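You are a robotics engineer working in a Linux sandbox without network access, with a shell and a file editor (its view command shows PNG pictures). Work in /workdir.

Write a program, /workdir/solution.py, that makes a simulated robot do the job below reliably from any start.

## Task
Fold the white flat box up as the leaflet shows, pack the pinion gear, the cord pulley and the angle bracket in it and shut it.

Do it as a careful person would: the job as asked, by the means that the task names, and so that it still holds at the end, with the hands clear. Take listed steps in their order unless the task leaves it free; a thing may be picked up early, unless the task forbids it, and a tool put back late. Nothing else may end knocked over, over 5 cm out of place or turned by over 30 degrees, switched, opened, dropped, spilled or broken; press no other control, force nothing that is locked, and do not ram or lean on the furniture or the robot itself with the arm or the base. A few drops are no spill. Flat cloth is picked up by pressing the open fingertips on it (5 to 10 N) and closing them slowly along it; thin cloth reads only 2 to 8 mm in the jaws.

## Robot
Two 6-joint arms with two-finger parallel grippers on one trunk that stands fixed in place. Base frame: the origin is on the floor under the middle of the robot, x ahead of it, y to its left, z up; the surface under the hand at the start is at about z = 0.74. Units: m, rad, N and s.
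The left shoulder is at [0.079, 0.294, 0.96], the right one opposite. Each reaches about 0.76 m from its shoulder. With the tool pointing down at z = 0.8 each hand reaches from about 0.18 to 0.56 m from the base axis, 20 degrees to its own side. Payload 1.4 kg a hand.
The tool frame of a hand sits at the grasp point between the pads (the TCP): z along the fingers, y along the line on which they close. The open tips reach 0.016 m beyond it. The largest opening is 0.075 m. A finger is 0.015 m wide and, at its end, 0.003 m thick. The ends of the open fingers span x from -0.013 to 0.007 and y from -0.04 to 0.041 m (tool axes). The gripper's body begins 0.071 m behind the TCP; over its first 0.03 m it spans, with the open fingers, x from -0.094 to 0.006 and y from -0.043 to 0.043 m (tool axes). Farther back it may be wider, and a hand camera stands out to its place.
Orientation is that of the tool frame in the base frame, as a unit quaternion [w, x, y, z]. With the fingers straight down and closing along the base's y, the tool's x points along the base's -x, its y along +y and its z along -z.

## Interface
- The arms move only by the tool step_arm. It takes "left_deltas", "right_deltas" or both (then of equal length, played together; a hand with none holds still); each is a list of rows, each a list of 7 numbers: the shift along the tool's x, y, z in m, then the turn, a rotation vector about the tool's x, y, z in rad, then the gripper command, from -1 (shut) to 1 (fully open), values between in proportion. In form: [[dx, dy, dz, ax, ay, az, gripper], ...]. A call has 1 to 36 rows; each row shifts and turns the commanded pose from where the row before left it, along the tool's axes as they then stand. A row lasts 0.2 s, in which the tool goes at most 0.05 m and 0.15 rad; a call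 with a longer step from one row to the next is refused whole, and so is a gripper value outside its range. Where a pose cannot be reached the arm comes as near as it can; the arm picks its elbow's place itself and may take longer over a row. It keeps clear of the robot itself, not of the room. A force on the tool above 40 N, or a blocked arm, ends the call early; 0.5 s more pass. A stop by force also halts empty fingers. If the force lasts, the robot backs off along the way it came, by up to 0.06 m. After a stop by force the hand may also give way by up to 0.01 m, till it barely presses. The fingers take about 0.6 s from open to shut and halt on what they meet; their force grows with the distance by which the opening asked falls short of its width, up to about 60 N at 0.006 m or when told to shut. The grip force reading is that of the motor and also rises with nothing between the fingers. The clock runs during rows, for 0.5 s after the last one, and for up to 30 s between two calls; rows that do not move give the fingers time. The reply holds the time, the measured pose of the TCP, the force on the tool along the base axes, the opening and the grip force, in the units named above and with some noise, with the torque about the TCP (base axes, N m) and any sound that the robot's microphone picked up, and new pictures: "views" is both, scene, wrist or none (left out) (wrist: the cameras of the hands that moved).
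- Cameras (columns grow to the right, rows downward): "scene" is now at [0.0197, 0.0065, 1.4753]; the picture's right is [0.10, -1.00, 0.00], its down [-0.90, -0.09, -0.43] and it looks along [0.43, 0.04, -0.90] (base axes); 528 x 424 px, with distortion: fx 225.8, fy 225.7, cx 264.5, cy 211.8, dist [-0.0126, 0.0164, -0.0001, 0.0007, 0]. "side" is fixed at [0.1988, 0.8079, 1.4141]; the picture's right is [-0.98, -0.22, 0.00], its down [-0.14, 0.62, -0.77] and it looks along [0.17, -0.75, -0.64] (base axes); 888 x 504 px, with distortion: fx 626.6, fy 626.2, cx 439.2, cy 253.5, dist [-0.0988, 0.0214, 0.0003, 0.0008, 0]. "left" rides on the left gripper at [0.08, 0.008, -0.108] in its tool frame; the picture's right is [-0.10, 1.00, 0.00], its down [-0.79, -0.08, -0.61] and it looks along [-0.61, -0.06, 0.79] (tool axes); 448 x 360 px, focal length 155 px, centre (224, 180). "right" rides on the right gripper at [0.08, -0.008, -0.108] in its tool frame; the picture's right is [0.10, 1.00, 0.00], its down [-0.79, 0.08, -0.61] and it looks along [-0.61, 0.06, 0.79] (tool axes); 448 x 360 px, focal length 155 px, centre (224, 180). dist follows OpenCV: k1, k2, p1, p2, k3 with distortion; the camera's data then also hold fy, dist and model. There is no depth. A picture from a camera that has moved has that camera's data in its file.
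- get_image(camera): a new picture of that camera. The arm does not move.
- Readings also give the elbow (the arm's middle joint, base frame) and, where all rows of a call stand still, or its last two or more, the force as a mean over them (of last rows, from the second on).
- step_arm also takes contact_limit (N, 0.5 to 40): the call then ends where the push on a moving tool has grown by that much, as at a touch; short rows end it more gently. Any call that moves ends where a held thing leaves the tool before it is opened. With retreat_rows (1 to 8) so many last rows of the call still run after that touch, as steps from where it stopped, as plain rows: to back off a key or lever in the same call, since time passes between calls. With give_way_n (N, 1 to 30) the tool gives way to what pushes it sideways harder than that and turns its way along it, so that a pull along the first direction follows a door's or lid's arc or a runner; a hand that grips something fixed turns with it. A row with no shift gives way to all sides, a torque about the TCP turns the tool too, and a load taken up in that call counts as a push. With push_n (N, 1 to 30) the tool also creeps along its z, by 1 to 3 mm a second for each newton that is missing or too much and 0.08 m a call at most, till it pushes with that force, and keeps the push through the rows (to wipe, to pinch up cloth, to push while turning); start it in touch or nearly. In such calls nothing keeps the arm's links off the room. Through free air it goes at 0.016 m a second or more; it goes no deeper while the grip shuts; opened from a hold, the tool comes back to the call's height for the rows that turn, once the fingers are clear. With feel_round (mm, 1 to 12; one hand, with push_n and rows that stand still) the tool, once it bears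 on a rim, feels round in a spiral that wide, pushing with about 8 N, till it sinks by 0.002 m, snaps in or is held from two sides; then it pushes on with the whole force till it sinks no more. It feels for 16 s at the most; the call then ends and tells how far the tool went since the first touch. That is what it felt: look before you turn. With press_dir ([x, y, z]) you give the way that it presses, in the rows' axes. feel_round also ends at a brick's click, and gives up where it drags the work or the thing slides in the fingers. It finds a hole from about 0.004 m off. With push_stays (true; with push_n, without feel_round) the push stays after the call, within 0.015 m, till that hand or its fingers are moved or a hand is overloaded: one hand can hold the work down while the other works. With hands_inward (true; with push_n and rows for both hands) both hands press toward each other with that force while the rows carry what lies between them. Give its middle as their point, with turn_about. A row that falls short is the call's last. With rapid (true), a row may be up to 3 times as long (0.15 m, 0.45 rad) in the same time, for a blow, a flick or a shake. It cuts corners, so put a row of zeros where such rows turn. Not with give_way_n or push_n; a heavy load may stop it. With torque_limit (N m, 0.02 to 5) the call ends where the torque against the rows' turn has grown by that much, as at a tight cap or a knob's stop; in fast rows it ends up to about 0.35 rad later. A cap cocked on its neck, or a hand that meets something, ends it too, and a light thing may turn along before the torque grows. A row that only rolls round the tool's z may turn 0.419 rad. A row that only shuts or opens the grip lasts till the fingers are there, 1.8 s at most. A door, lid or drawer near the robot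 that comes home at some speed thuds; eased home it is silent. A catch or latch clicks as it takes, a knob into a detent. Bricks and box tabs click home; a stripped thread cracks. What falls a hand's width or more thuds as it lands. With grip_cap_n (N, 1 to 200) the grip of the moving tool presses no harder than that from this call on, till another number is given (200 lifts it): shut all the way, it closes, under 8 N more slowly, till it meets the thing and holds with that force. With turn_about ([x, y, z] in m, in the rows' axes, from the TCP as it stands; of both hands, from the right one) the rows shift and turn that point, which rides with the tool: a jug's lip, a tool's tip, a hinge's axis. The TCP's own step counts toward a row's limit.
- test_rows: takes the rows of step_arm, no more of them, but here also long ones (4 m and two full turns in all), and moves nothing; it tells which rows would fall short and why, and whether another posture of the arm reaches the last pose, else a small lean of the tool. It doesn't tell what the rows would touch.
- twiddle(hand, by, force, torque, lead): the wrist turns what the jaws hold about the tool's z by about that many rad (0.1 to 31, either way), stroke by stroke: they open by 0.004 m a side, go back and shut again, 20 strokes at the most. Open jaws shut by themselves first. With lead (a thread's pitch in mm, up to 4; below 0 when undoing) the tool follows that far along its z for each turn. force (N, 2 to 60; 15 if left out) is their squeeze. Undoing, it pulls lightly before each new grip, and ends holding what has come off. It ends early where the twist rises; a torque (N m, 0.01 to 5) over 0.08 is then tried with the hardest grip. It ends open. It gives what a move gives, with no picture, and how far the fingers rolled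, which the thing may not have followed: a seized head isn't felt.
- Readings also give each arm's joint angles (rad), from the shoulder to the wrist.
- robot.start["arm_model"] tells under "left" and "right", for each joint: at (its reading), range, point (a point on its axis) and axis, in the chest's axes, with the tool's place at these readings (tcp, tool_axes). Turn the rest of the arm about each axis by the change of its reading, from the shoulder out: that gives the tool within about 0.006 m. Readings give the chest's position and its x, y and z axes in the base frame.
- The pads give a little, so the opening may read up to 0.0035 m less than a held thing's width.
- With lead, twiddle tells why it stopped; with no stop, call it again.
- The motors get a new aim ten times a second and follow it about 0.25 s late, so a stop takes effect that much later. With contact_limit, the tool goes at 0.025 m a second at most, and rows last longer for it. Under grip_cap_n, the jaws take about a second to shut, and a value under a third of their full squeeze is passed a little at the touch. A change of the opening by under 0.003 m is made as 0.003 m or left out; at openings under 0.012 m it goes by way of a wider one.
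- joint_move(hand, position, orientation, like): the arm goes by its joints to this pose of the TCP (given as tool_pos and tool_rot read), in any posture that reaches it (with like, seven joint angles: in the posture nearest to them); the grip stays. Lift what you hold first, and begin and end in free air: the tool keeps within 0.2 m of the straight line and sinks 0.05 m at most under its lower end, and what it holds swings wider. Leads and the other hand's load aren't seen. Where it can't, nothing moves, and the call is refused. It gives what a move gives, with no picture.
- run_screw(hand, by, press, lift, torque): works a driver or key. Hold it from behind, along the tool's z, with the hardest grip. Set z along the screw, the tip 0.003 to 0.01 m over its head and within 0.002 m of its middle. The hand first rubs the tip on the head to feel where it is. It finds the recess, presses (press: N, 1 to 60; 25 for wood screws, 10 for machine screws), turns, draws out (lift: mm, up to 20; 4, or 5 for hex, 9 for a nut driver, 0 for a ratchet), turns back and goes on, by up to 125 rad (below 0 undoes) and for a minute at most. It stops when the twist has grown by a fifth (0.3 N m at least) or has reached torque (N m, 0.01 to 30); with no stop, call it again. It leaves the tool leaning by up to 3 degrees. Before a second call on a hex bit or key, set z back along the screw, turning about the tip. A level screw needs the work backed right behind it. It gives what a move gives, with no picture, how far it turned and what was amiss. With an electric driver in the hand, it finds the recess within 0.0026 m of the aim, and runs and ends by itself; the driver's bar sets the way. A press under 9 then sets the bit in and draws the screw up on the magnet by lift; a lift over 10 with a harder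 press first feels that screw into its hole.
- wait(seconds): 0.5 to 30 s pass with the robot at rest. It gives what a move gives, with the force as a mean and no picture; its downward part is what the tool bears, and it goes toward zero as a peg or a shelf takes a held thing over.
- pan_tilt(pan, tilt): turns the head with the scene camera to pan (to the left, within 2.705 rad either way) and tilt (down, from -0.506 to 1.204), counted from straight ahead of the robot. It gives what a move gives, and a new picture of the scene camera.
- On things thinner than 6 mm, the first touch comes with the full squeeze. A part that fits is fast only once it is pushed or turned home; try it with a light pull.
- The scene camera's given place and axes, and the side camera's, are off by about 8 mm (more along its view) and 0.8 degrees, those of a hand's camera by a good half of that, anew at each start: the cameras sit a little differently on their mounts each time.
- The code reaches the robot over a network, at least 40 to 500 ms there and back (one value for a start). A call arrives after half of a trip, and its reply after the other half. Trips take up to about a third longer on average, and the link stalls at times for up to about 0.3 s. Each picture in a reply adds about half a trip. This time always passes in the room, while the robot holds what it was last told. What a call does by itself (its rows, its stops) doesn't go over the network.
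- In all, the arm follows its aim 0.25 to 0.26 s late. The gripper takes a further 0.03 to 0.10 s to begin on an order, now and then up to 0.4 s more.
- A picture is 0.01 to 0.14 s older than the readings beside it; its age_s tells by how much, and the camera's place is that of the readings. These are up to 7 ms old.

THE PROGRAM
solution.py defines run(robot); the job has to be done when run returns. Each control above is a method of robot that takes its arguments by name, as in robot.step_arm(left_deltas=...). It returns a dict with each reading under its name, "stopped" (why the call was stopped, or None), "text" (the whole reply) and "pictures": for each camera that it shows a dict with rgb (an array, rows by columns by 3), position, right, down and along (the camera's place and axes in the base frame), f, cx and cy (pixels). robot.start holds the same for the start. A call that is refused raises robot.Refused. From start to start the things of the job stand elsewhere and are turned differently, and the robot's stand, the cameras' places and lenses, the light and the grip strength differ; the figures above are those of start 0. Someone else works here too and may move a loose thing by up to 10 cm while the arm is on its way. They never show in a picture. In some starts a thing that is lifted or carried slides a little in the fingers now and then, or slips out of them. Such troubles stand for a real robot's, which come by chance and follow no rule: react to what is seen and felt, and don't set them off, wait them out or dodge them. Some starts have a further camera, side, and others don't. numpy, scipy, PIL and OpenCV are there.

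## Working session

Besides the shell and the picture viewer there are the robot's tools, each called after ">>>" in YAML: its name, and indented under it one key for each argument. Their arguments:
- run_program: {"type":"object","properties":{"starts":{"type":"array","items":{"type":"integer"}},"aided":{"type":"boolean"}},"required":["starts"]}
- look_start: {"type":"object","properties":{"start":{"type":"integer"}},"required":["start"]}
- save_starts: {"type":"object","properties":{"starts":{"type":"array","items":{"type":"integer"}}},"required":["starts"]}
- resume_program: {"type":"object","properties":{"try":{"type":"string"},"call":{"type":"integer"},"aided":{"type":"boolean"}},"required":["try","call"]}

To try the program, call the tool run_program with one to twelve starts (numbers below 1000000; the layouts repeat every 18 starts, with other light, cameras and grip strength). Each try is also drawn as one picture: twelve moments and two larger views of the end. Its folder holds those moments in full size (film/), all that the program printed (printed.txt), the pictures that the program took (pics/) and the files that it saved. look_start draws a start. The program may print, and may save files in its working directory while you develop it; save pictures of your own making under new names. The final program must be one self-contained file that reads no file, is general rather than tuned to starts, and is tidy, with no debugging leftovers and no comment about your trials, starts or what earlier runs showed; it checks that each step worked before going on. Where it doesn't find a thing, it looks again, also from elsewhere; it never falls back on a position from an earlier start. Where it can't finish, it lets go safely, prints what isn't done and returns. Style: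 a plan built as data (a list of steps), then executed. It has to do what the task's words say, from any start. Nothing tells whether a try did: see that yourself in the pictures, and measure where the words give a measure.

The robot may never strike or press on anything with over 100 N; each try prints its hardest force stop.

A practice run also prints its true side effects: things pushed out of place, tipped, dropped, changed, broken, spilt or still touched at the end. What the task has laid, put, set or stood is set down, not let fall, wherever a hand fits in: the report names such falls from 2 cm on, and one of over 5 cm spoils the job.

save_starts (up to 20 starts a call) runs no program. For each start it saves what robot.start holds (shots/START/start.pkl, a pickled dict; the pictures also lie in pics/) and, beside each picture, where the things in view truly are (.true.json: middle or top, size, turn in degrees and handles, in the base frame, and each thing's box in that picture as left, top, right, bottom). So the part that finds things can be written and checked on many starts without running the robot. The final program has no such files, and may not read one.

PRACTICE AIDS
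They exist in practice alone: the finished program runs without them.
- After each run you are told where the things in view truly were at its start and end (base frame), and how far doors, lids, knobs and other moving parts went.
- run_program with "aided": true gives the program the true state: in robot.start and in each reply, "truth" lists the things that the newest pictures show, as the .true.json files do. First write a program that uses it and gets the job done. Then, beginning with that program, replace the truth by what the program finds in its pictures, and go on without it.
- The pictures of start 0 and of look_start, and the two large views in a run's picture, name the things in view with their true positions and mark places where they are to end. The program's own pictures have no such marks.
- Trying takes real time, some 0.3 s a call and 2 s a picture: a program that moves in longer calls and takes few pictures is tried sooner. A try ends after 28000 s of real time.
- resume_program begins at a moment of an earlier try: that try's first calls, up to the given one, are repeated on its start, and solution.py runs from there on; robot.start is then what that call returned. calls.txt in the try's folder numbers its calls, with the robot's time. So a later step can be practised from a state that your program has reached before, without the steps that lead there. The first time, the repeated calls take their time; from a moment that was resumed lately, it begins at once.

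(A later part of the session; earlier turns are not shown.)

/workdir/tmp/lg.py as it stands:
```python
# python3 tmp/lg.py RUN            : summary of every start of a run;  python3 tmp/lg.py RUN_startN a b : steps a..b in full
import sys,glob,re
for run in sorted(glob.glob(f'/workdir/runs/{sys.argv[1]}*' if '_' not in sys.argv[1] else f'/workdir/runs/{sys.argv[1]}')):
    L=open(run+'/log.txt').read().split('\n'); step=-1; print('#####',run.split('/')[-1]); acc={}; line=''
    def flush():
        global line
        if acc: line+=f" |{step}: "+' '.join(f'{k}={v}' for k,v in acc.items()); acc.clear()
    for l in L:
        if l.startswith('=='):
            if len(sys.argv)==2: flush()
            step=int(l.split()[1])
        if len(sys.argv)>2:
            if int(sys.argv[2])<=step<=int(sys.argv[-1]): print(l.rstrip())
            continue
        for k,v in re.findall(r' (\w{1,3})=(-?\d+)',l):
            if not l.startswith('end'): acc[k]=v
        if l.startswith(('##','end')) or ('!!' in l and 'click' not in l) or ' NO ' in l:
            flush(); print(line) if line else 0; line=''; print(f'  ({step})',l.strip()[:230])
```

```bash
cd /workdir; python3 tmp/lg.py 071_start17 21 22 | cut -c1-260
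```

```text
##### 071_start17
== 21 fold the lid's flap in (call 305, 634 s)
306 clasp l[-274 290 190]w24.0 r[0 -60 16]F[0 0 -1]w8.8 box[393 -96]-29 gear[353 -58 754] pulley[376 -107 753] bracket[421 -93 754] bw=44
307   see s ok 52/56 d[4 -2 0] e[1 -6 -1]
308 take_flap l[-15 202 139]w43.5
309   see l NO 0/7 d[0 0 0] e[1 -6 -1]
310   see s ok 46/53 d[0 -1 0] e[0 -7 -1]
311 take_flap l[-2 183 113]w43.5
312 take_flap l[0 183 115]w2.0 lf=6
313 fold_flap l[1 176 101]w2.1 lf=106
314 fold_flap l[-14 166 150]F[-6 -1 4]w30.1 lf=55
315   see l ok 25/25 d[1 0 0] e[1 -7 -1] lf~54/12(55)
## Could not fold the lid's flap in: the lid flap stands at 54 degrees
316 let_go l[-52 160 172]F[-6 -1 4]w75.0 r[-6 -59 64]w75.0 pulley[379 -98 753]
318   see s ok 86/89 d[-1 2 0] e[0 -6 -1] lf~68/3(55)
== 22 shut the lid (call 318, 657 s)
319 clasp r[-3 -60 77]w30.0 bw=41
320   see r ok 91/97 d[0 0 0] e[0 -6 -1]
321 clasp r[-5 -61 16]w30.0
322 clasp r[-4 -62 16]F[0 0 -4]w8.7 box[392 -98]-30 gear[352 -60 754]
323 clasp l[-67 308 194]w75.0 r[-3 -61 16]F[0 0 -1]w8.7 box[371 -17]1 gear[318 -4 754] pulley[360 -25 753] bracket[394 3 754]
324   see s ok 62/65 d[0 -1 -1] e[-1 -4 -2] lf~67/2(55)
326 lower_lid l[-3 165 73]w42.0
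327   see l NO 0/18 d[0 0 0] e[-1 -4 -2] lf~67/2(55)
328   see s ok 52/56 d[0 0 0] e[-2 -4 -2] lf~67/3(55)
330 lower_lid l[-3 122 53]w42.0 bw=44
332 lower_lid l[-3 57 62]F[0 -9 -4]w42.1 r[-2 -55 17]F[0 7 -1]w8.8 box[371 -13]1 gear[318 0 754] pulley[360 -21 753] bracket[394 7 754] rbe=96 bw=91 l=19 lbe=96
334 lower_lid r[-1 -62 25]F[0 5 3]w20.5 box[371 -16]1 gear[318 -3 754] pulley[360 -24 753] bracket[394 4 754] wt=87 rbe=98 lbe=98
336 lower_lid l[-3 46 56]F[-1 -4 -5]w42.1 r[-2 -62 24]F[0 5 2]w20.4 rbe=101 l=43 lbe=101
338 lower_lid l[-2 21 53]F[0 -2 -5]w61.1 r[-1 -66 22]F[0 0 0]w20.1 pulley[361 -26 753] rbe=97 l=70 lbe=98
340 lower_lid r[-1 -80 55]w5.2 gear[318 -5 754] bracket[395 2 754] rbe=93 lbe=93
341   see r ok 84/91 d[5 -1 0] e[3 -5 -2] lf~67/6(53) rbe~86/3(93)
343 tuck_flap l[-7 18 47]F[0 -4 -3]w61.2 r[2 -46 50]F[0 7 -3]w4.8 box[372 -10]1 pulley[361 -19 753] bracket[396 9 754] rbe=89 bw=85 l=88 lbe=89 lf=46
345 tuck_flap l[-7 15 44]F[0 -3 -6]w61.3 r[6 -35 52]F[0 3 -2]w5.3 bw=90 l=86 lf=33
347 tuck_flap l[-6 15 43]F[0 -2 -10]w61.1 r[-2 -87 53]w5.2 lf=26
349 shut_lid l[-7 21 50]F[-1 -1 -3]w61.3 r[-2 -80 55]w5.2 box[372 -14]1 pulley[361 -22 753] bracket[395 6 754] bw=85 l=82 lf=42
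350   see r ok 58/65 d[0 3 0] e[2 -5 -1] bw~90/2(85) lf~67/6(42)
352 tuck_flap l[-7 15 45]F[0 -4 -3]w61.4 r[3 -37 52]F[0 5 -3]w5.5 box[372 -9]1 pulley[362 -17 753] bracket[396 11 754] l=90 lf=33
354 tuck_flap l[-6 8 44]F[0 -2 -5]w61.5 r[11 -27 54]F[-1 2 -2]w5.2 box[373 -15]0 pulley[362 -23 753] bracket[397 5 754] bw=88 l=87 lf=31
356 tuck_flap l[-6 6 43]F[0 -1 -8]w58.6 r[-5 -83 54]w5.2 box[373 -17]0 bw=91 lf=26
358 shut_lid l[-7 16 51]F[0 -1 -2]w61.5 r[-1 -78 56]w5.2 pulley[362 -25 753] bracket[397 3 754] bw=84 l=82 lf=42
359   see r ok 83/94 d[1 -3 -1] e[2 -4 -1] lf~67/6(42)
361 tuck_flap l[-9 16 47]F[0 -4 -3]w61.6 r[4 -45 52]F[0 7 -5]w4.8 box[373 -11]1 pulley[363 -19 753] bracket[397 10 754] l=88
363 tuck_flap l[-8 14 44]F[0 -3 -6]w61.7 r[7 -36 52]F[0 4 -3]w5.3 bw=89 lf=30
365 tuck_flap l[-7 12 43]F[0 -2 -9]w59.1 r[-2 -86 53]w5.2 box[374 -13]0 bracket[398 8 754] bw=91 l=86 lf=26
367 shut_lid l[-8 19 51]F[0 -1 -3]w59.0 r[-1 -80 55]w5.2 pulley[363 -21 753] bw=84 l=83 lf=42
## Could not shut the lid: the flap does not go in
368 let_go l[-7 42 95]w75.0 r[2 -93 99]w75.0 box[373 -35]0 pulley[362 -42 753] bracket[397 -13 754] rbe=86 bw=59 l=56 lbe=87 lf=55
370   see s ok 65/67 d[0 -17 0] e[2 -3 -1] bw~54/3(53) l~50/4(52) lf~65/5(55) gear[319 -19 754] bw=53 l=52
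371 clasp r[-1 -54 79]w29.9
372   see r ok 75/87 d[0 -1 0] e[3 -4 -1]
373 clasp r[-1 -56 19]w29.9
374 clasp r[-1 -57 19]F[0 0 -5]w8.8 box[372 -30]1 gear[318 -15 754] pulley[361 -37 753] bracket[397 -10 754] iw=94 bw=51
375 clasp l[-74 309 191]w75.0 r[-1 -62 19]F[0 0 -3]w8.8 box[368 -18]1 gear[314 -3 754] pulley[357 -25 753] bracket[393 2 754]
376   see s ok 44/51 d[-1 -1 0] e[1 -3 -1]
## Could not shut the lid: the left hand cannot reach [0.4 0.2 0.8]
## Not done: shut the lid.
377 let_go l[-74 311 191]w75.0 r[2 -57 63]w74.7 pulley[357 -21 753] bracket[394 4 754] wt=85
end 734 s box[369 -17]1 gear[315 -2 754] pulley[357 -21 753] bracket[394 4 754] rfe=89 rs=89 wt=85 fw=89 iw=94 rbe=85 bw=51 lfe=89 rlw=91 ls=89 l=50 lbe=87 llw=90 lf=55
```

```bash
cd /workdir; cat src/a_geo.py src/b_box.py src/c_arm.py
```

```text
"""Folds a flat mailer box, packs three printed parts in it and shuts it.

PLAN, at the end of the file, lists the steps. A Kalman filter follows the box, its
hinge angles and the errors of the arms and cameras through the pictures.

Box frame: the origin is the middle of the base, u runs to the right, v toward the lid,
z up. Lengths in this frame are in mm and angles in degrees; the robot's are in m and rad.
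"""
import contextlib
import copy
import math
import re
from collections import namedtuple
from dataclasses import dataclass, field, replace

import cv2
import numpy as np
from scipy.spatial import ConvexHull
from scipy.spatial.transform import Rotation

MM = 1e-3
TABLE = 0.74
UP = np.array([0.0, 0.0, 1.0])
HANDS = ('left', 'right')
OTHER = {'left': 'right', 'right': 'left'}
SIGN = {'left': -1, 'right': 1}
norm = np.linalg.norm


class Trouble(Exception):
    """A step did not work."""


# ---------------------------------------------------------------- geometry

def sin(degrees):
    return math.sin(math.radians(degrees))


def cos(degrees):
    return math.cos(math.radians(degrees))


def wrap(degrees):
    return (degrees + 180) % 360 - 180


def cross(a, b):
    a, b = np.asarray(a).T, np.asarray(b).T
    return np.array([a[1] * b[2] - a[2] * b[1], a[2] * b[0] - a[0] * b[2], a[0] * b[1] - a[1] * b[0]]).T


def dot(a, b):
    return (a * b).sum(-1)


def unit(vectors):
    return vectors / (norm(vectors, axis=-1, keepdims=True) + 1e-12)


def rotation(vector):
    return cv2.Rodrigues(np.array(vector, float))[0]


def rotation_vector(matrix):
    skew = np.array([matrix[2, 1] - matrix[1, 2], matrix[0, 2] - matrix[2, 0], matrix[1, 0] - matrix[0, 1]]) / 2
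    sine, cosine = math.sqrt(skew @ skew), (matrix.trace() - 1) / 2
    if cosine < -0.9:
        return Rotation.from_matrix(matrix).as_rotvec()
    return skew * (math.atan2(sine, cosine) / sine if sine > 1e-9 else 1)


def about_x(degrees):
    return rotation([math.radians(degrees), 0, 0])


def about_y(degrees):
    return rotation([0, math.radians(degrees), 0])


def about_z(degrees):
    return rotation([0, 0, math.radians(degrees)])


def squared_up(columns):
    return Rotation.from_matrix(np.array(columns, float).T).as_matrix()


def block(xs, ys, zs):
    return [(x, y, z) for x in xs for y in ys for z in zs]


def box_frame(pose):
    """Origin and axes of the box frame for a pose (x, y, yaw)."""
    return np.array([pose[0], pose[1], TABLE]), about_z(pose[2])


@dataclass
class Camera:
    """A camera with OpenCV's lens model; the columns of axes are right, down and along."""
    lens: dict
    position: np.ndarray
    axes: np.ndarray

    def depth(self, points):
        return (points - self.position) @ self.axes[:, 2]

    def project(self, points):
        local = (np.asarray(points) - self.position) @ self.axes
        depth = np.maximum(local[..., 2], 0.005)
        x, y = local[..., 0] / depth, local[..., 1] / depth
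        k1, k2, p1, p2, k3 = self.lens.get('dist', np.zeros(5))
        r2 = np.minimum(x * x + y * y, 3)
        swell = 1 + r2 * (k1 + r2 * (k2 + r2 * k3))
        x, y = (x * swell + 2 * p1 * x * y + p2 * (r2 + 2 * x * x),
                y * swell + 2 * p2 * x * y + p1 * (r2 + 2 * y * y))
        focus = self.lens['f']
        return np.stack([focus * x + self.lens['cx'], self.lens.get('fy', focus) * y + self.lens['cy']], -1)

    def on_level(self, pixels, height):
        """Where the rays through pixels meet a level plane; far away for rays that do not."""
        focus = self.lens['f']
        inner = np.array([[focus, 0, self.lens['cx']], [0, self.lens.get('fy', focus), self.lens['cy']], [0, 0, 1]])
        flat = cv2.undistortPoints(np.array(pixels, float).reshape(-1, 1, 2), inner,
                                   np.array(self.lens.get('dist', np.zeros(5)), float))[:, 0]
        return self.through(self.position + np.c_[flat, np.ones(len(flat))] @ self.axes.T, height)

    def through(self, points, height):
        rays = points - self.position
        return self.position + rays * (height - self.position[2]) / np.minimum(rays[..., 2:], -1e-4)

    def nudged(self, change):
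        return Camera(self.lens, self.position + change[:3], rotation(change[3:6]) @ self.axes)


# ---------------------------------------------------------------- the box

HALF_CARD = 1.4
Panel = namedtuple('Panel', 'parent hinge outward corners')


def cut_pattern():
    """The blank's panels, each with the one it hangs on, a point of its hinge and its outline."""
    def whole(half):
        return half + [(-u, v) for u, v in half[::-1]]

    tabbed = [(30, -140), (31, -143), (64, -143), (65, -140), (81, -140), (83.5, -106.5)]
    panels = {
        'base': Panel(None, (0, 0), (0, 0), whole([(86.5, -62.5), (86.5, 62.5)])),
        'front wall': Panel('base', (0, -62.5), (0, -1), whole([(87, -100), (87, -62.5)])),
        'wall top': Panel('front wall', (0, -100), (0, -1), whole([(83.5, -106.5), (83.5, -100)])),
        'inner wall': Panel('wall top', (0, -106.5), (0, -1), whole(tabbed)),
        'back wall': Panel('base', (0, 62.5), (0, 1), whole([(87, 62.5), (87, 100)])),
        'lid': Panel('back wall', (0, 100), (0, 1), whole([(83, 100), (83, 216)])),
        'lid flap': Panel('lid', (0, 216), (0, 1), whole([(78, 216), (66, 244.5)]))}
    side = [(86.5, -59.5), (124, -59.5), (124, 59.5), (86.5, 59.5)]
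    ear = [(90, 59.5), (121.5, 59.5), (121.5, 86), (112, 105), (90, 105)]
    wing = [(82, 107), (95, 113.5), (104.5, 125.5), (111, 139), (111, 197.5), (82, 208)]
    for half, k in SIGN.items():
        panels[f'{half} side'] = Panel('base', (86.5 * k, 0), (k, 0), [(k * u, v) for u, v in side][::k])
        panels[f'{half} lid wing'] = Panel('lid', (82 * k, 0), (k, 0), [(k * u, v) for u, v in wing][::k])
        for end, j in (('back', 1), ('front', -1)):
            corners = [(k * u, j * v) for u, v in ear][::k * j]
            panels[f'{half} {end} ear'] = Panel(f'{half} side', (0, 59.5 * j), (0, j), corners)
    return panels


PANELS = cut_pattern()
NAMES = list(PANELS)
HINGES = NAMES[1:]


def hinge_axis(name):
    du, dv = PANELS[name].outward
    return np.array([dv, -du, 0.0])


def fold(name, angles):
    """Turn and shift that take a panel's points on the flat blank to the box frame."""
    panel = PANELS[name]
    if panel.parent is None:
        return np.eye(3), HALF_CARD * UP
    turn, shift = fold(panel.parent, angles)
    bend = rotation(math.radians(angles.get(name, 0)) * hinge_axis(name))
    hinge = np.array([*panel.hinge, 0.0])
    return turn @ bend, shift + turn @ (hinge - bend @ hinge)


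def lineage(name):
    return [name] + lineage(PANELS[name].parent) if name else []


class Blank:
    """The flat blank as a map of its panels, 2 cells a mm, and as points along their edges."""

    def __init__(self):
        self.cells = np.zeros((1040, 1040), np.uint8)
        points, outward, owner = [], [], []
        for i, panel in enumerate(PANELS.values()):
            corners = np.array(panel.corners, float)
            cv2.fillPoly(self.cells, [np.int32(corners * 2 + 520)], i + 1)
            for a, b in zip(corners, np.roll(corners, -1, 0)):
                along, count = unit(b - a), int((norm(b - a) - 3) / 4)
                for k in range(count):
                    points.append([*((a + b) / 2 + along * 4 * (k - (count - 1) / 2)), 0])
                    outward.append([along[1], -along[0], 0])
                    owner.append(i)
        self.points, self.outward, self.owner = np.array(points), np.array(outward), np.array(owner)
        beyond = self.panel_at(self.points + 1.5 * self.outward)
        self.carries = np.array([[hinge in lineage(name) for hinge in HINGES] for name in NAMES])
        self.creased = np.array([j >= 0 and (PANELS[NAMES[i]].parent == NAMES[j] or PANELS[NAMES[j]].parent == NAMES[i])
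                                 for i, j in zip(self.owner, beyond)])

    def panel_at(self, flat):
        cell = np.clip(flat[..., :2] * 2 + 520.5, 0, 1039).astype(int)
        return self.cells[cell[..., 1], cell[..., 0]].astype(int) - 1


BLANK = Blank()


class Shape:
    """The box as it lies in the room, for a pose and its hinge angles."""

    def __init__(self, pose, angles):
        self.origin, axes = box_frame(pose)
        folds = [fold(name, angles) for name in NAMES]
        self.turn = np.array([axes @ turn for turn, _ in folds])
        self.shift = np.array([self.origin + axes @ shift * MM for _, shift in folds])

    def outlines(self):
        return [np.array(panel.corners) * MM @ turn[:, :2].T + shift
                for panel, turn, shift in zip(PANELS.values(), self.turn, self.shift)]

    def edges(self):
        """The edge points, with their outward directions and their panels' normals."""
        turn = self.turn[BLANK.owner]
        points = np.einsum('nij,nj->ni', turn, BLANK.points * MM) + self.shift[BLANK.owner]
        return points, np.einsum('nij,nj->ni', turn, BLANK.outward), turn[:, :, 2]

    def first_hit(self, eye, points):
        """How far behind each point the ray from the eye first meets card; inf where it does not."""
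        rays = points - eye
        start = np.einsum('pi,pij->pj', eye - self.shift, self.turn)[:, None]
        way = rays @ self.turn
        share = -start[..., 2] / np.where(abs(way[..., 2]) < 1e-9, 1e-9, way[..., 2])
        met = BLANK.panel_at((start + share[..., None] * way) / MM) == np.arange(len(NAMES))[:, None]
        return (np.where(met & (share > 0), share, np.inf).min(0) - 1) * norm(rays, axis=1)

    def in_slot(self, points):
        u, v, _ = ((points - self.origin) @ self.turn[0] / MM).T
        return (abs(abs(u) - 47.5) < 21) & (abs(v + 54.8) < 5)

    def rates(self, points, owner, directions):
        """How far points move along directions per unit of x, y, yaw and each hinge angle."""
        turn, shift = self.turn[1:], self.shift[1:]
        axes = np.array([t @ hinge_axis(name) for t, name in zip(turn, HINGES)])
        pivots = shift + np.array([t[:, :2] @ PANELS[name].hinge for t, name in zip(turn, HINGES)]) * MM
        bends = cross(points, directions) @ axes.T - directions @ cross(axes, pivots).T
        yaw = cross(points - self.origin, directions)[:, 2]
        return np.c_[directions[:, :2], np.radians(yaw), np.radians(bends) * BLANK.carries[owner]]


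# ---------------------------------------------------------------- the arms

OPEN = 0.075
TIP = np.array([0, 0, 0.0165])
JOINTS = [0, 1, 3, 4, 5, 6]
STIFFNESS = np.array([80, 80, 80, 10, 10, 10.0])
FRICTION = np.radians([0.27, 0.72, 0.6, 0.45, 0.52, 0.46])
SAG = np.radians([0, 0.07, 0.1, 0.8, 1.0, 0])
GIVE = 0.55 * SAG
MASSES = np.array([1.47, 0.98, 0.47, 0.4, 0.6])
MOUNT = {'left': (np.array([0.08, 0.008, -0.108]), rotation([-0.4975, -0.548, 1.6016])),
         'right': (np.array([0.08, -0.008, -0.108]), rotation([-0.5335, -0.4835, 1.4152]))}
SQUARE = -90


def upright(face=0, lean=0, pitch=0):
    """Axes of a tool that points down, in the box frame.

    The fingers flare toward +v, turned by face; the hand's top leans along the line
    on which they close by lean, and toward the flare by pitch.
    """
    return about_z(face) @ about_y(lean) @ about_x(-pitch) @ about_z(90) @ np.diag([-1.0, 1, -1])


def pointing(along, flare):
    """Axes of a tool whose fingers point along one direction and flare toward another."""
    z = unit(np.array(along, float))
    x = -unit(flare - z * (z @ flare))
    return np.c_[x, cross(z, x), z]


def hand_pieces(opening):
    """The hand as convex pieces in the tool frame: two fingers, body, motor and camera."""
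    pieces, half = [], opening / MM / 2
    for k in (-1, 1):
        sections = ((-4, 2.5, 16.5), (-24, 7, -7), (-90, 24, -45), (-94, 24, -71))
        pieces.append([p for x, thick, z in sections for p in block((x, 6), (k * half, k * (half + thick)), (z,))])
    pieces += [block((-94, 6), (-46, 46), (-101, -68)), block((-76, -12), (-32, 32), (-215, -101)),
               block((72, 98), (-19, 19), (-128, -102))]
    return [np.array(piece) * MM for piece in pieces]


def finger(offset):
    """The spot on the line through the fingertips that lies so many mm along the tool's y."""
    return TIP + [0, offset * MM, 0]


@dataclass
class Aim:
    """Where a point of the tool is to be, with the tool's axes, its opening and the force to exert.

    spot is that point in tool axes; the force acts at lever from it. A free aim is
    reached by the joints' shortest way, any other in a straight line.
    """
    place: np.ndarray
    axes: np.ndarray
    grip: float = None
    force: np.ndarray = (0, 0, 0)
    spot: np.ndarray = field(default_factory=TIP.copy)
    lever: np.ndarray = (0, 0, 0)
    free: bool = False

    def __post_init__(self):
        for name in ('place', 'force', 'spot', 'lever'):
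            setattr(self, name, np.array(getattr(self, name), float))

    def but(self, **changes):
        return replace(self, **changes)

    def moved(self, shift, **changes):
        return replace(self, place=self.place + shift, **changes)

    def eased(self, shift=0):
        return self.moved(shift, force=(0, 0, 0), free=False)

    @property
    def tcp(self):
        return self.place - self.axes @ self.spot

    def clearance(self, points):
        """How far the hand stays from the nearest of some points."""
        local = (points - self.tcp) @ self.axes
        facets = (ConvexHull(piece).equations for piece in hand_pieces(self.grip))
        return min((local @ planes[:, :3].T + planes[:, 3]).max(1).min(initial=1) for planes in facets)

    def closes_on(self, other):
        """Whether one finger stays put while the other closes in."""
        return self.spot[1] * other.spot[1] > 0 and 0 < other.grip < self.grip

    def toward(self, other, share):
        def mix(a, b):
            return a + (b - a) * share

        start = self
        if not np.allclose(self.spot[::2], other.spot[::2]) or self.spot[1] * other.spot[1] <= 0:
            start = self.but(place=self.tcp + self.axes @ other.spot, spot=other.spot)
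        return Aim(mix(start.place, other.place),
                   self.axes @ rotation(rotation_vector(self.axes.T @ other.axes) * share),
                   mix(self.grip, other.grip) if other.grip > 0 else 0, mix(self.force, other.force),
                   mix(start.spot, other.spot), mix(self.lever, other.lever))


class Chain:
    """An arm's six joints as the robot describes them."""

    def __init__(self, model, chest, chest_axes):
        self.zero = np.array(model['at'])[JOINTS]
        self.limits = np.array(model['range'])[JOINTS]
        self.points = np.array(model['point'])[JOINTS] @ chest_axes.T + chest
        self.axes = unit(np.array(model['axis'])[JOINTS]) @ chest_axes.T
        self.tcp = chest_axes @ model['tcp'] + chest
        self.tool = chest_axes @ squared_up(model['tool_axes'])

    def frames(self, joints):
        """Place and axes of the tool, and a point and the axis of each joint."""
        turn, shift, points, axes = np.eye(3), np.zeros(3), [], []
        for point, axis, angle in zip(self.points, self.axes, joints - self.zero):
            points.append(turn @ point + shift)
            axes.append(turn @ axis)
            turn = turn @ rotation(axis * angle)
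            shift = points[-1] - turn @ point
        return turn @ self.tcp + shift, turn @ self.tool, np.array(points), np.array(axes)

    def pose(self, joints):
        return self.frames(joints)[:2]

    def jacobian(self, joints, spot=(0, 0, 0)):
        tcp, tool, points, axes = self.frames(joints)
        return np.vstack([cross(axes, tcp + tool @ spot - points).T, axes.T])

    def reach(self, tcp, tool, joints):
        """Joint angles for a pose, searched from the given ones, and whether they were found."""
        for _ in range(40):
            place, turn, points, axes = self.frames(joints)
            error = np.r_[tcp - place, 0.2 * rotation_vector(tool @ turn.T)]
            if norm(error) < 1e-5:
                break
            rates = np.vstack([cross(axes, place - points).T, 0.2 * axes.T])
            step = np.linalg.solve(rates.T @ rates + 1e-5 * np.eye(6), rates.T @ error)
            joints = joints + step * min(1, 0.4 / abs(step).max())
        return joints, norm(error) < 1e-3

    def weight(self, joints):
        """The torques that the arm's own weight puts on its joints."""
        tcp, tool, points, axes = self.frames(joints)
        middles = np.vstack([(points[1:4] + points[2:5]) / 2, points[5], tcp + tool @ [-0.044, 0, -0.08]])
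        levers = np.array([MASSES[max(j - 1, 0):] @ (middles[max(j - 1, 0):] - points[j]) for j in range(6)])
        return dot(axes, cross(levers, -9.81 * UP))


class Arm:
    """One soft arm: where its tool truly is, and the commands that bring it to an aim.

    errors holds the joints' offsets, the shift and turn of the camera's mount and the
    joints' extra sag under weight; the tracker estimates them.
    """

    def __init__(self, hand, reply):
        self.hand = hand
        self.chain = Chain(reply['arm_model'][hand], np.array(reply['chest position']), squared_up(reply['chest axes']))
        self.errors = np.zeros(18)
        self.read(reply)
        self.restart(OPEN)

    def read(self, reply):
        joints = np.array(reply[f'{self.hand}_joint angles'])[JOINTS]
        rates = self.chain.jacobian(joints)[:3]
        miss = np.array(reply[f'{self.hand}_tool_pos']) - self.chain.pose(joints)[0]
        self.joints = joints + rates.T @ np.linalg.solve(rates @ rates.T + 0.03 * np.eye(3), miss)
        self.width = reply[f'{self.hand}_grip_width']

    def restart(self, grip):
        """Takes the present reading as the command."""
        self.wanted = self.sent = self.joints
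        self.command = self.chain.pose(self.joints)
        self.heading = np.zeros(6)
        tcp, axes = self.chain.pose(self.joints + self.slack(self.joints))
        self.aim = Aim(tcp + axes @ TIP, axes, grip)

    def slack(self, joints):
        return self.errors[:6] + (SAG + self.errors[12:]) * self.chain.weight(joints)

    def load(self):
        """The joint torques beyond friction."""
        lag = self.sent - self.joints
        return STIFFNESS * (lag - np.clip(lag, -FRICTION, FRICTION))

    def true_joints(self):
        return self.joints + self.slack(self.joints) - GIVE * self.load()

    def true_place(self):
        tcp, axes = self.chain.pose(self.true_joints())
        return tcp + axes @ self.aim.spot

    def rates(self, spot):
        """How a point of the tool shifts and turns with each of the errors."""
        joints = self.chain.jacobian(self.true_joints(), spot)
        return np.c_[joints, np.zeros((6, 6)), joints * self.chain.weight(self.joints)]

    def camera(self, lens):
        """The hand's camera, and how it shifts and turns with each of the errors."""
        tcp, axes = self.chain.pose(self.true_joints())
        spot, turn = MOUNT[self.hand]
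        spot = spot + self.errors[6:9]
        rates = self.rates(spot)
        rates[:3, 6:9] = rates[3:, 9:12] = axes
        return Camera(lens, tcp + axes @ spot, axes @ rotation(self.errors[9:12]) @ turn), rates

    def solve(self, aim, seed=None):
        """Joint angles for an aim, and how far they stay from the limits (-1: out of reach)."""
        chain = self.chain
        if seed is None:
            dx, dy, _ = aim.tcp - chain.points[0]
            seed = np.array([math.atan2(dy, dx) * np.sign(chain.axes[0, 2]), 0.6, 1.3, 1.0, 1.57, 0])
            _, tool, _, axes = chain.frames(seed)
            seed[5] = np.clip(np.sign(axes[5] @ tool[:, 2]) * rotation_vector(tool.T @ aim.axes)[2], -2, 2)
        joints, found = chain.reach(aim.tcp, aim.axes, seed + self.slack(seed))
        joints = joints - self.slack(joints - self.errors[:6])
        return joints, min(*(joints - chain.limits[:, 0]), *(chain.limits[:, 1] - joints)) if found else -1

    def reachable(self, aims):
        """The aims up to the first one that is out of reach."""
        joints = self.wanted
        for i, aim in enumerate(aims):
            joints, margin = self.solve(aim, joints)
            if margin < 0.05:
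                return aims[:i]
        return aims

    def row(self, joints, aim):
        """The next row of step_arm: leads the joints by their friction and by the force asked."""
        moment = cross(aim.axes @ aim.spot + aim.lever, aim.force)
        torques = self.chain.jacobian(joints).T @ np.r_[aim.force, moment]
        joints = joints + GIVE * torques
        grip = self.aim.grip if self.aim.closes_on(aim) else aim.grip
        self.heading = np.clip(self.heading + (joints - self.wanted) / math.radians(0.08), -1, 1)
        self.aim, self.wanted = aim, joints
        self.sent = joints + self.heading * FRICTION + torques / STIFFNESS
        (tcp, axes), (last_tcp, last_axes) = self.chain.pose(self.sent), self.command
        shift, turn = last_axes.T @ (tcp - last_tcp), rotation_vector(last_axes.T @ axes)
        share = min(1, 0.049 / (norm(shift) + 1e-9), 0.147 / (norm(turn) + 1e-9))
        self.command = last_tcp + last_axes @ shift * share, last_axes @ rotation(turn * share)
        return np.r_[shift * share, turn * share, np.clip(2 * grip / OPEN - 1, -1, 1)].tolist()


class Rig:
    """Moves both arms through lists of aims."""

    def __init__(self, robot):
        self.robot = robot
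        self.arms = {hand: Arm(hand, robot.start) for hand in HANDS}
        self.clicks = 0

    def call(self, control, **arguments):
        reply = getattr(self.robot, control)(**arguments)
        self.clicks += sum(line.count('click') for line in reply['text'].splitlines() if line.startswith('heard'))
        for hand, arm in self.arms.items():
            if f'{hand}_joint angles' in reply:
                arm.read(reply)
        return reply

    def wait(self, seconds):
        self.call('wait', seconds=seconds)

    def solved(self, hand, aim, seed):
        joints, margin = self.arms[hand].solve(aim, seed)
        if margin < 0.04:
            raise Trouble(f'the {hand} hand cannot reach {np.round(aim.place, 3)}')
        return joints

    def rows_needed(self, hand, joints, start, goal, speed, turn):
        if goal.free:
            way = np.linspace(joints, self.solved(hand, goal, None), 7)
            poses = [self.arms[hand].chain.pose(q) for q in way]
            return max(6 * max(norm(p - q) / 0.04, norm(rotation_vector(a.T @ b)) / 0.125)
                       for (p, a), (q, b) in zip(poses, poses[1:]))
        length, angle = norm(goal.tcp - start.tcp), norm(rotation_vector(start.axes.T @ goal.axes))
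        push = norm((goal.force - start.force) * [1, 1, 0.4])
        return max(length / speed, angle / turn, push / 1.5, (length + 0.005 * push) / 0.04,
                   (angle + 0.02 * push) / 0.135, (start.grip - goal.grip) / 0.004 * start.closes_on(goal))

    def path(self, ways, speed, turn):
        """For each row, the number of the aim that it leads to and each hand's joint angles and aim."""
        rows = [(0, {hand: (self.arms[hand].wanted, self.arms[hand].aim) for hand in ways})]
        for i in range(max(map(len, ways.values()))):
            starts, goals = rows[-1][1], {}
            for hand, way in ways.items():
                start = starts[hand][1]
                goal = way[i] if i < len(way) and way[i] else start.but(free=False)
                goals[hand] = goal.but(grip=start.grip) if goal.grip is None else goal
            count = math.ceil(max(1, *(self.rows_needed(hand, *starts[hand], goal, speed, turn) - 1e-6
                                       for hand, goal in goals.items())))
            ends = {hand: self.solved(hand, goal, None) for hand, goal in goals.items() if goal.free}
            for share in np.arange(1, count + 1) / count:
                row = {}
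                for hand, (joints, start) in starts.items():
                    aim = start.toward(goals[hand], share)
                    if hand in ends:
                        row[hand] = joints + (ends[hand] - joints) * share, aim
                    else:
                        row[hand] = self.solved(hand, aim, rows[-1][1][hand][0]), aim
                rows.append((i, row))
        return rows[1:]

    def move(self, ways, speed=0.025, turn=0.075, rest=1, cap=None):
        """Plays an aim, or a list of aims, for each hand; the hands reach their aims together.

        None holds still for a row. speed and turn are per row, rest is the number of still
        rows at the end, and cap limits the grip.
        """
        ways = {hand: way if isinstance(way, list) else [way] for hand, way in ways.items()}
        for _ in range(6):
            rows = self.path(ways, speed, turn)
            ways = self.play(ways, rows + rows[-1:] * rest, cap)
            if not ways:
                return
        raise Trouble('the arms were stopped again and again')

    def play(self, ways, rows, cap):
        """Sends rows; returns what is left of the ways if card slipping from the jaws ends them early."""
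        for first in range(0, len(rows), 36):
            part = rows[first:first + 36]
            arguments = {f'{hand}_deltas': [self.arms[hand].row(*row[hand]) for _, row in part] for hand in ways}
            try:
                reply = self.call('step_arm', **arguments, **({'grip_cap_n': cap} if cap else {}))
            except self.robot.Refused as refusal:
                self.anchor({hand: self.arms[hand].width for hand in ways})
                raise Trouble(f'a move was refused: {refusal}')
            if reply['stopped']:
                number = re.search(r'stopped in row (\d+)', reply['text'])
                index, row = part[min(int(number[1]), len(part)) - 1 if number else 0]
                aims = {hand: row[hand][1] if hand in row else arm.aim for hand, arm in self.arms.items()}
                self.anchor({hand: aim.grip for hand, aim in aims.items()})
                if 'left the tool' not in reply['text']:
                    raise Trouble(f"an arm was {reply['stopped']}")
                return {hand: [aim] + ways.get(hand, [])[index:] for hand, aim in aims.items()
                        if hand in ways or aim.force.any()}
            if 'out of reach' in reply['text']:
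                self.anchor({hand: self.arms[hand].aim.grip for hand in ways})
                raise Trouble('an arm fell short of its aim')
        return None

    def anchor(self, grips):
        """Sets the robot's command to where the arms are, after rows that it did not follow."""
        for hand, grip in grips.items():
            arm = self.arms[hand]
            arm.restart(grip)
            tcp, axes = arm.command
            with contextlib.suppress(self.robot.Refused):
                self.call('joint_move', hand=hand, position=tcp.tolist(), like=np.insert(arm.sent, 2, 0).tolist(),
                          orientation=np.roll(Rotation.from_matrix(axes).as_quat(), 1).tolist())

    def shut_jaws(self, hand, cap):
        arm = self.arms[hand]
        arm.aim = arm.aim.but(grip=0)
        self.call('step_arm', grip_cap_n=cap, **{f'{hand}_deltas': [[0.0] * 6 + [-1.0]] * 2})
        return arm.width
```

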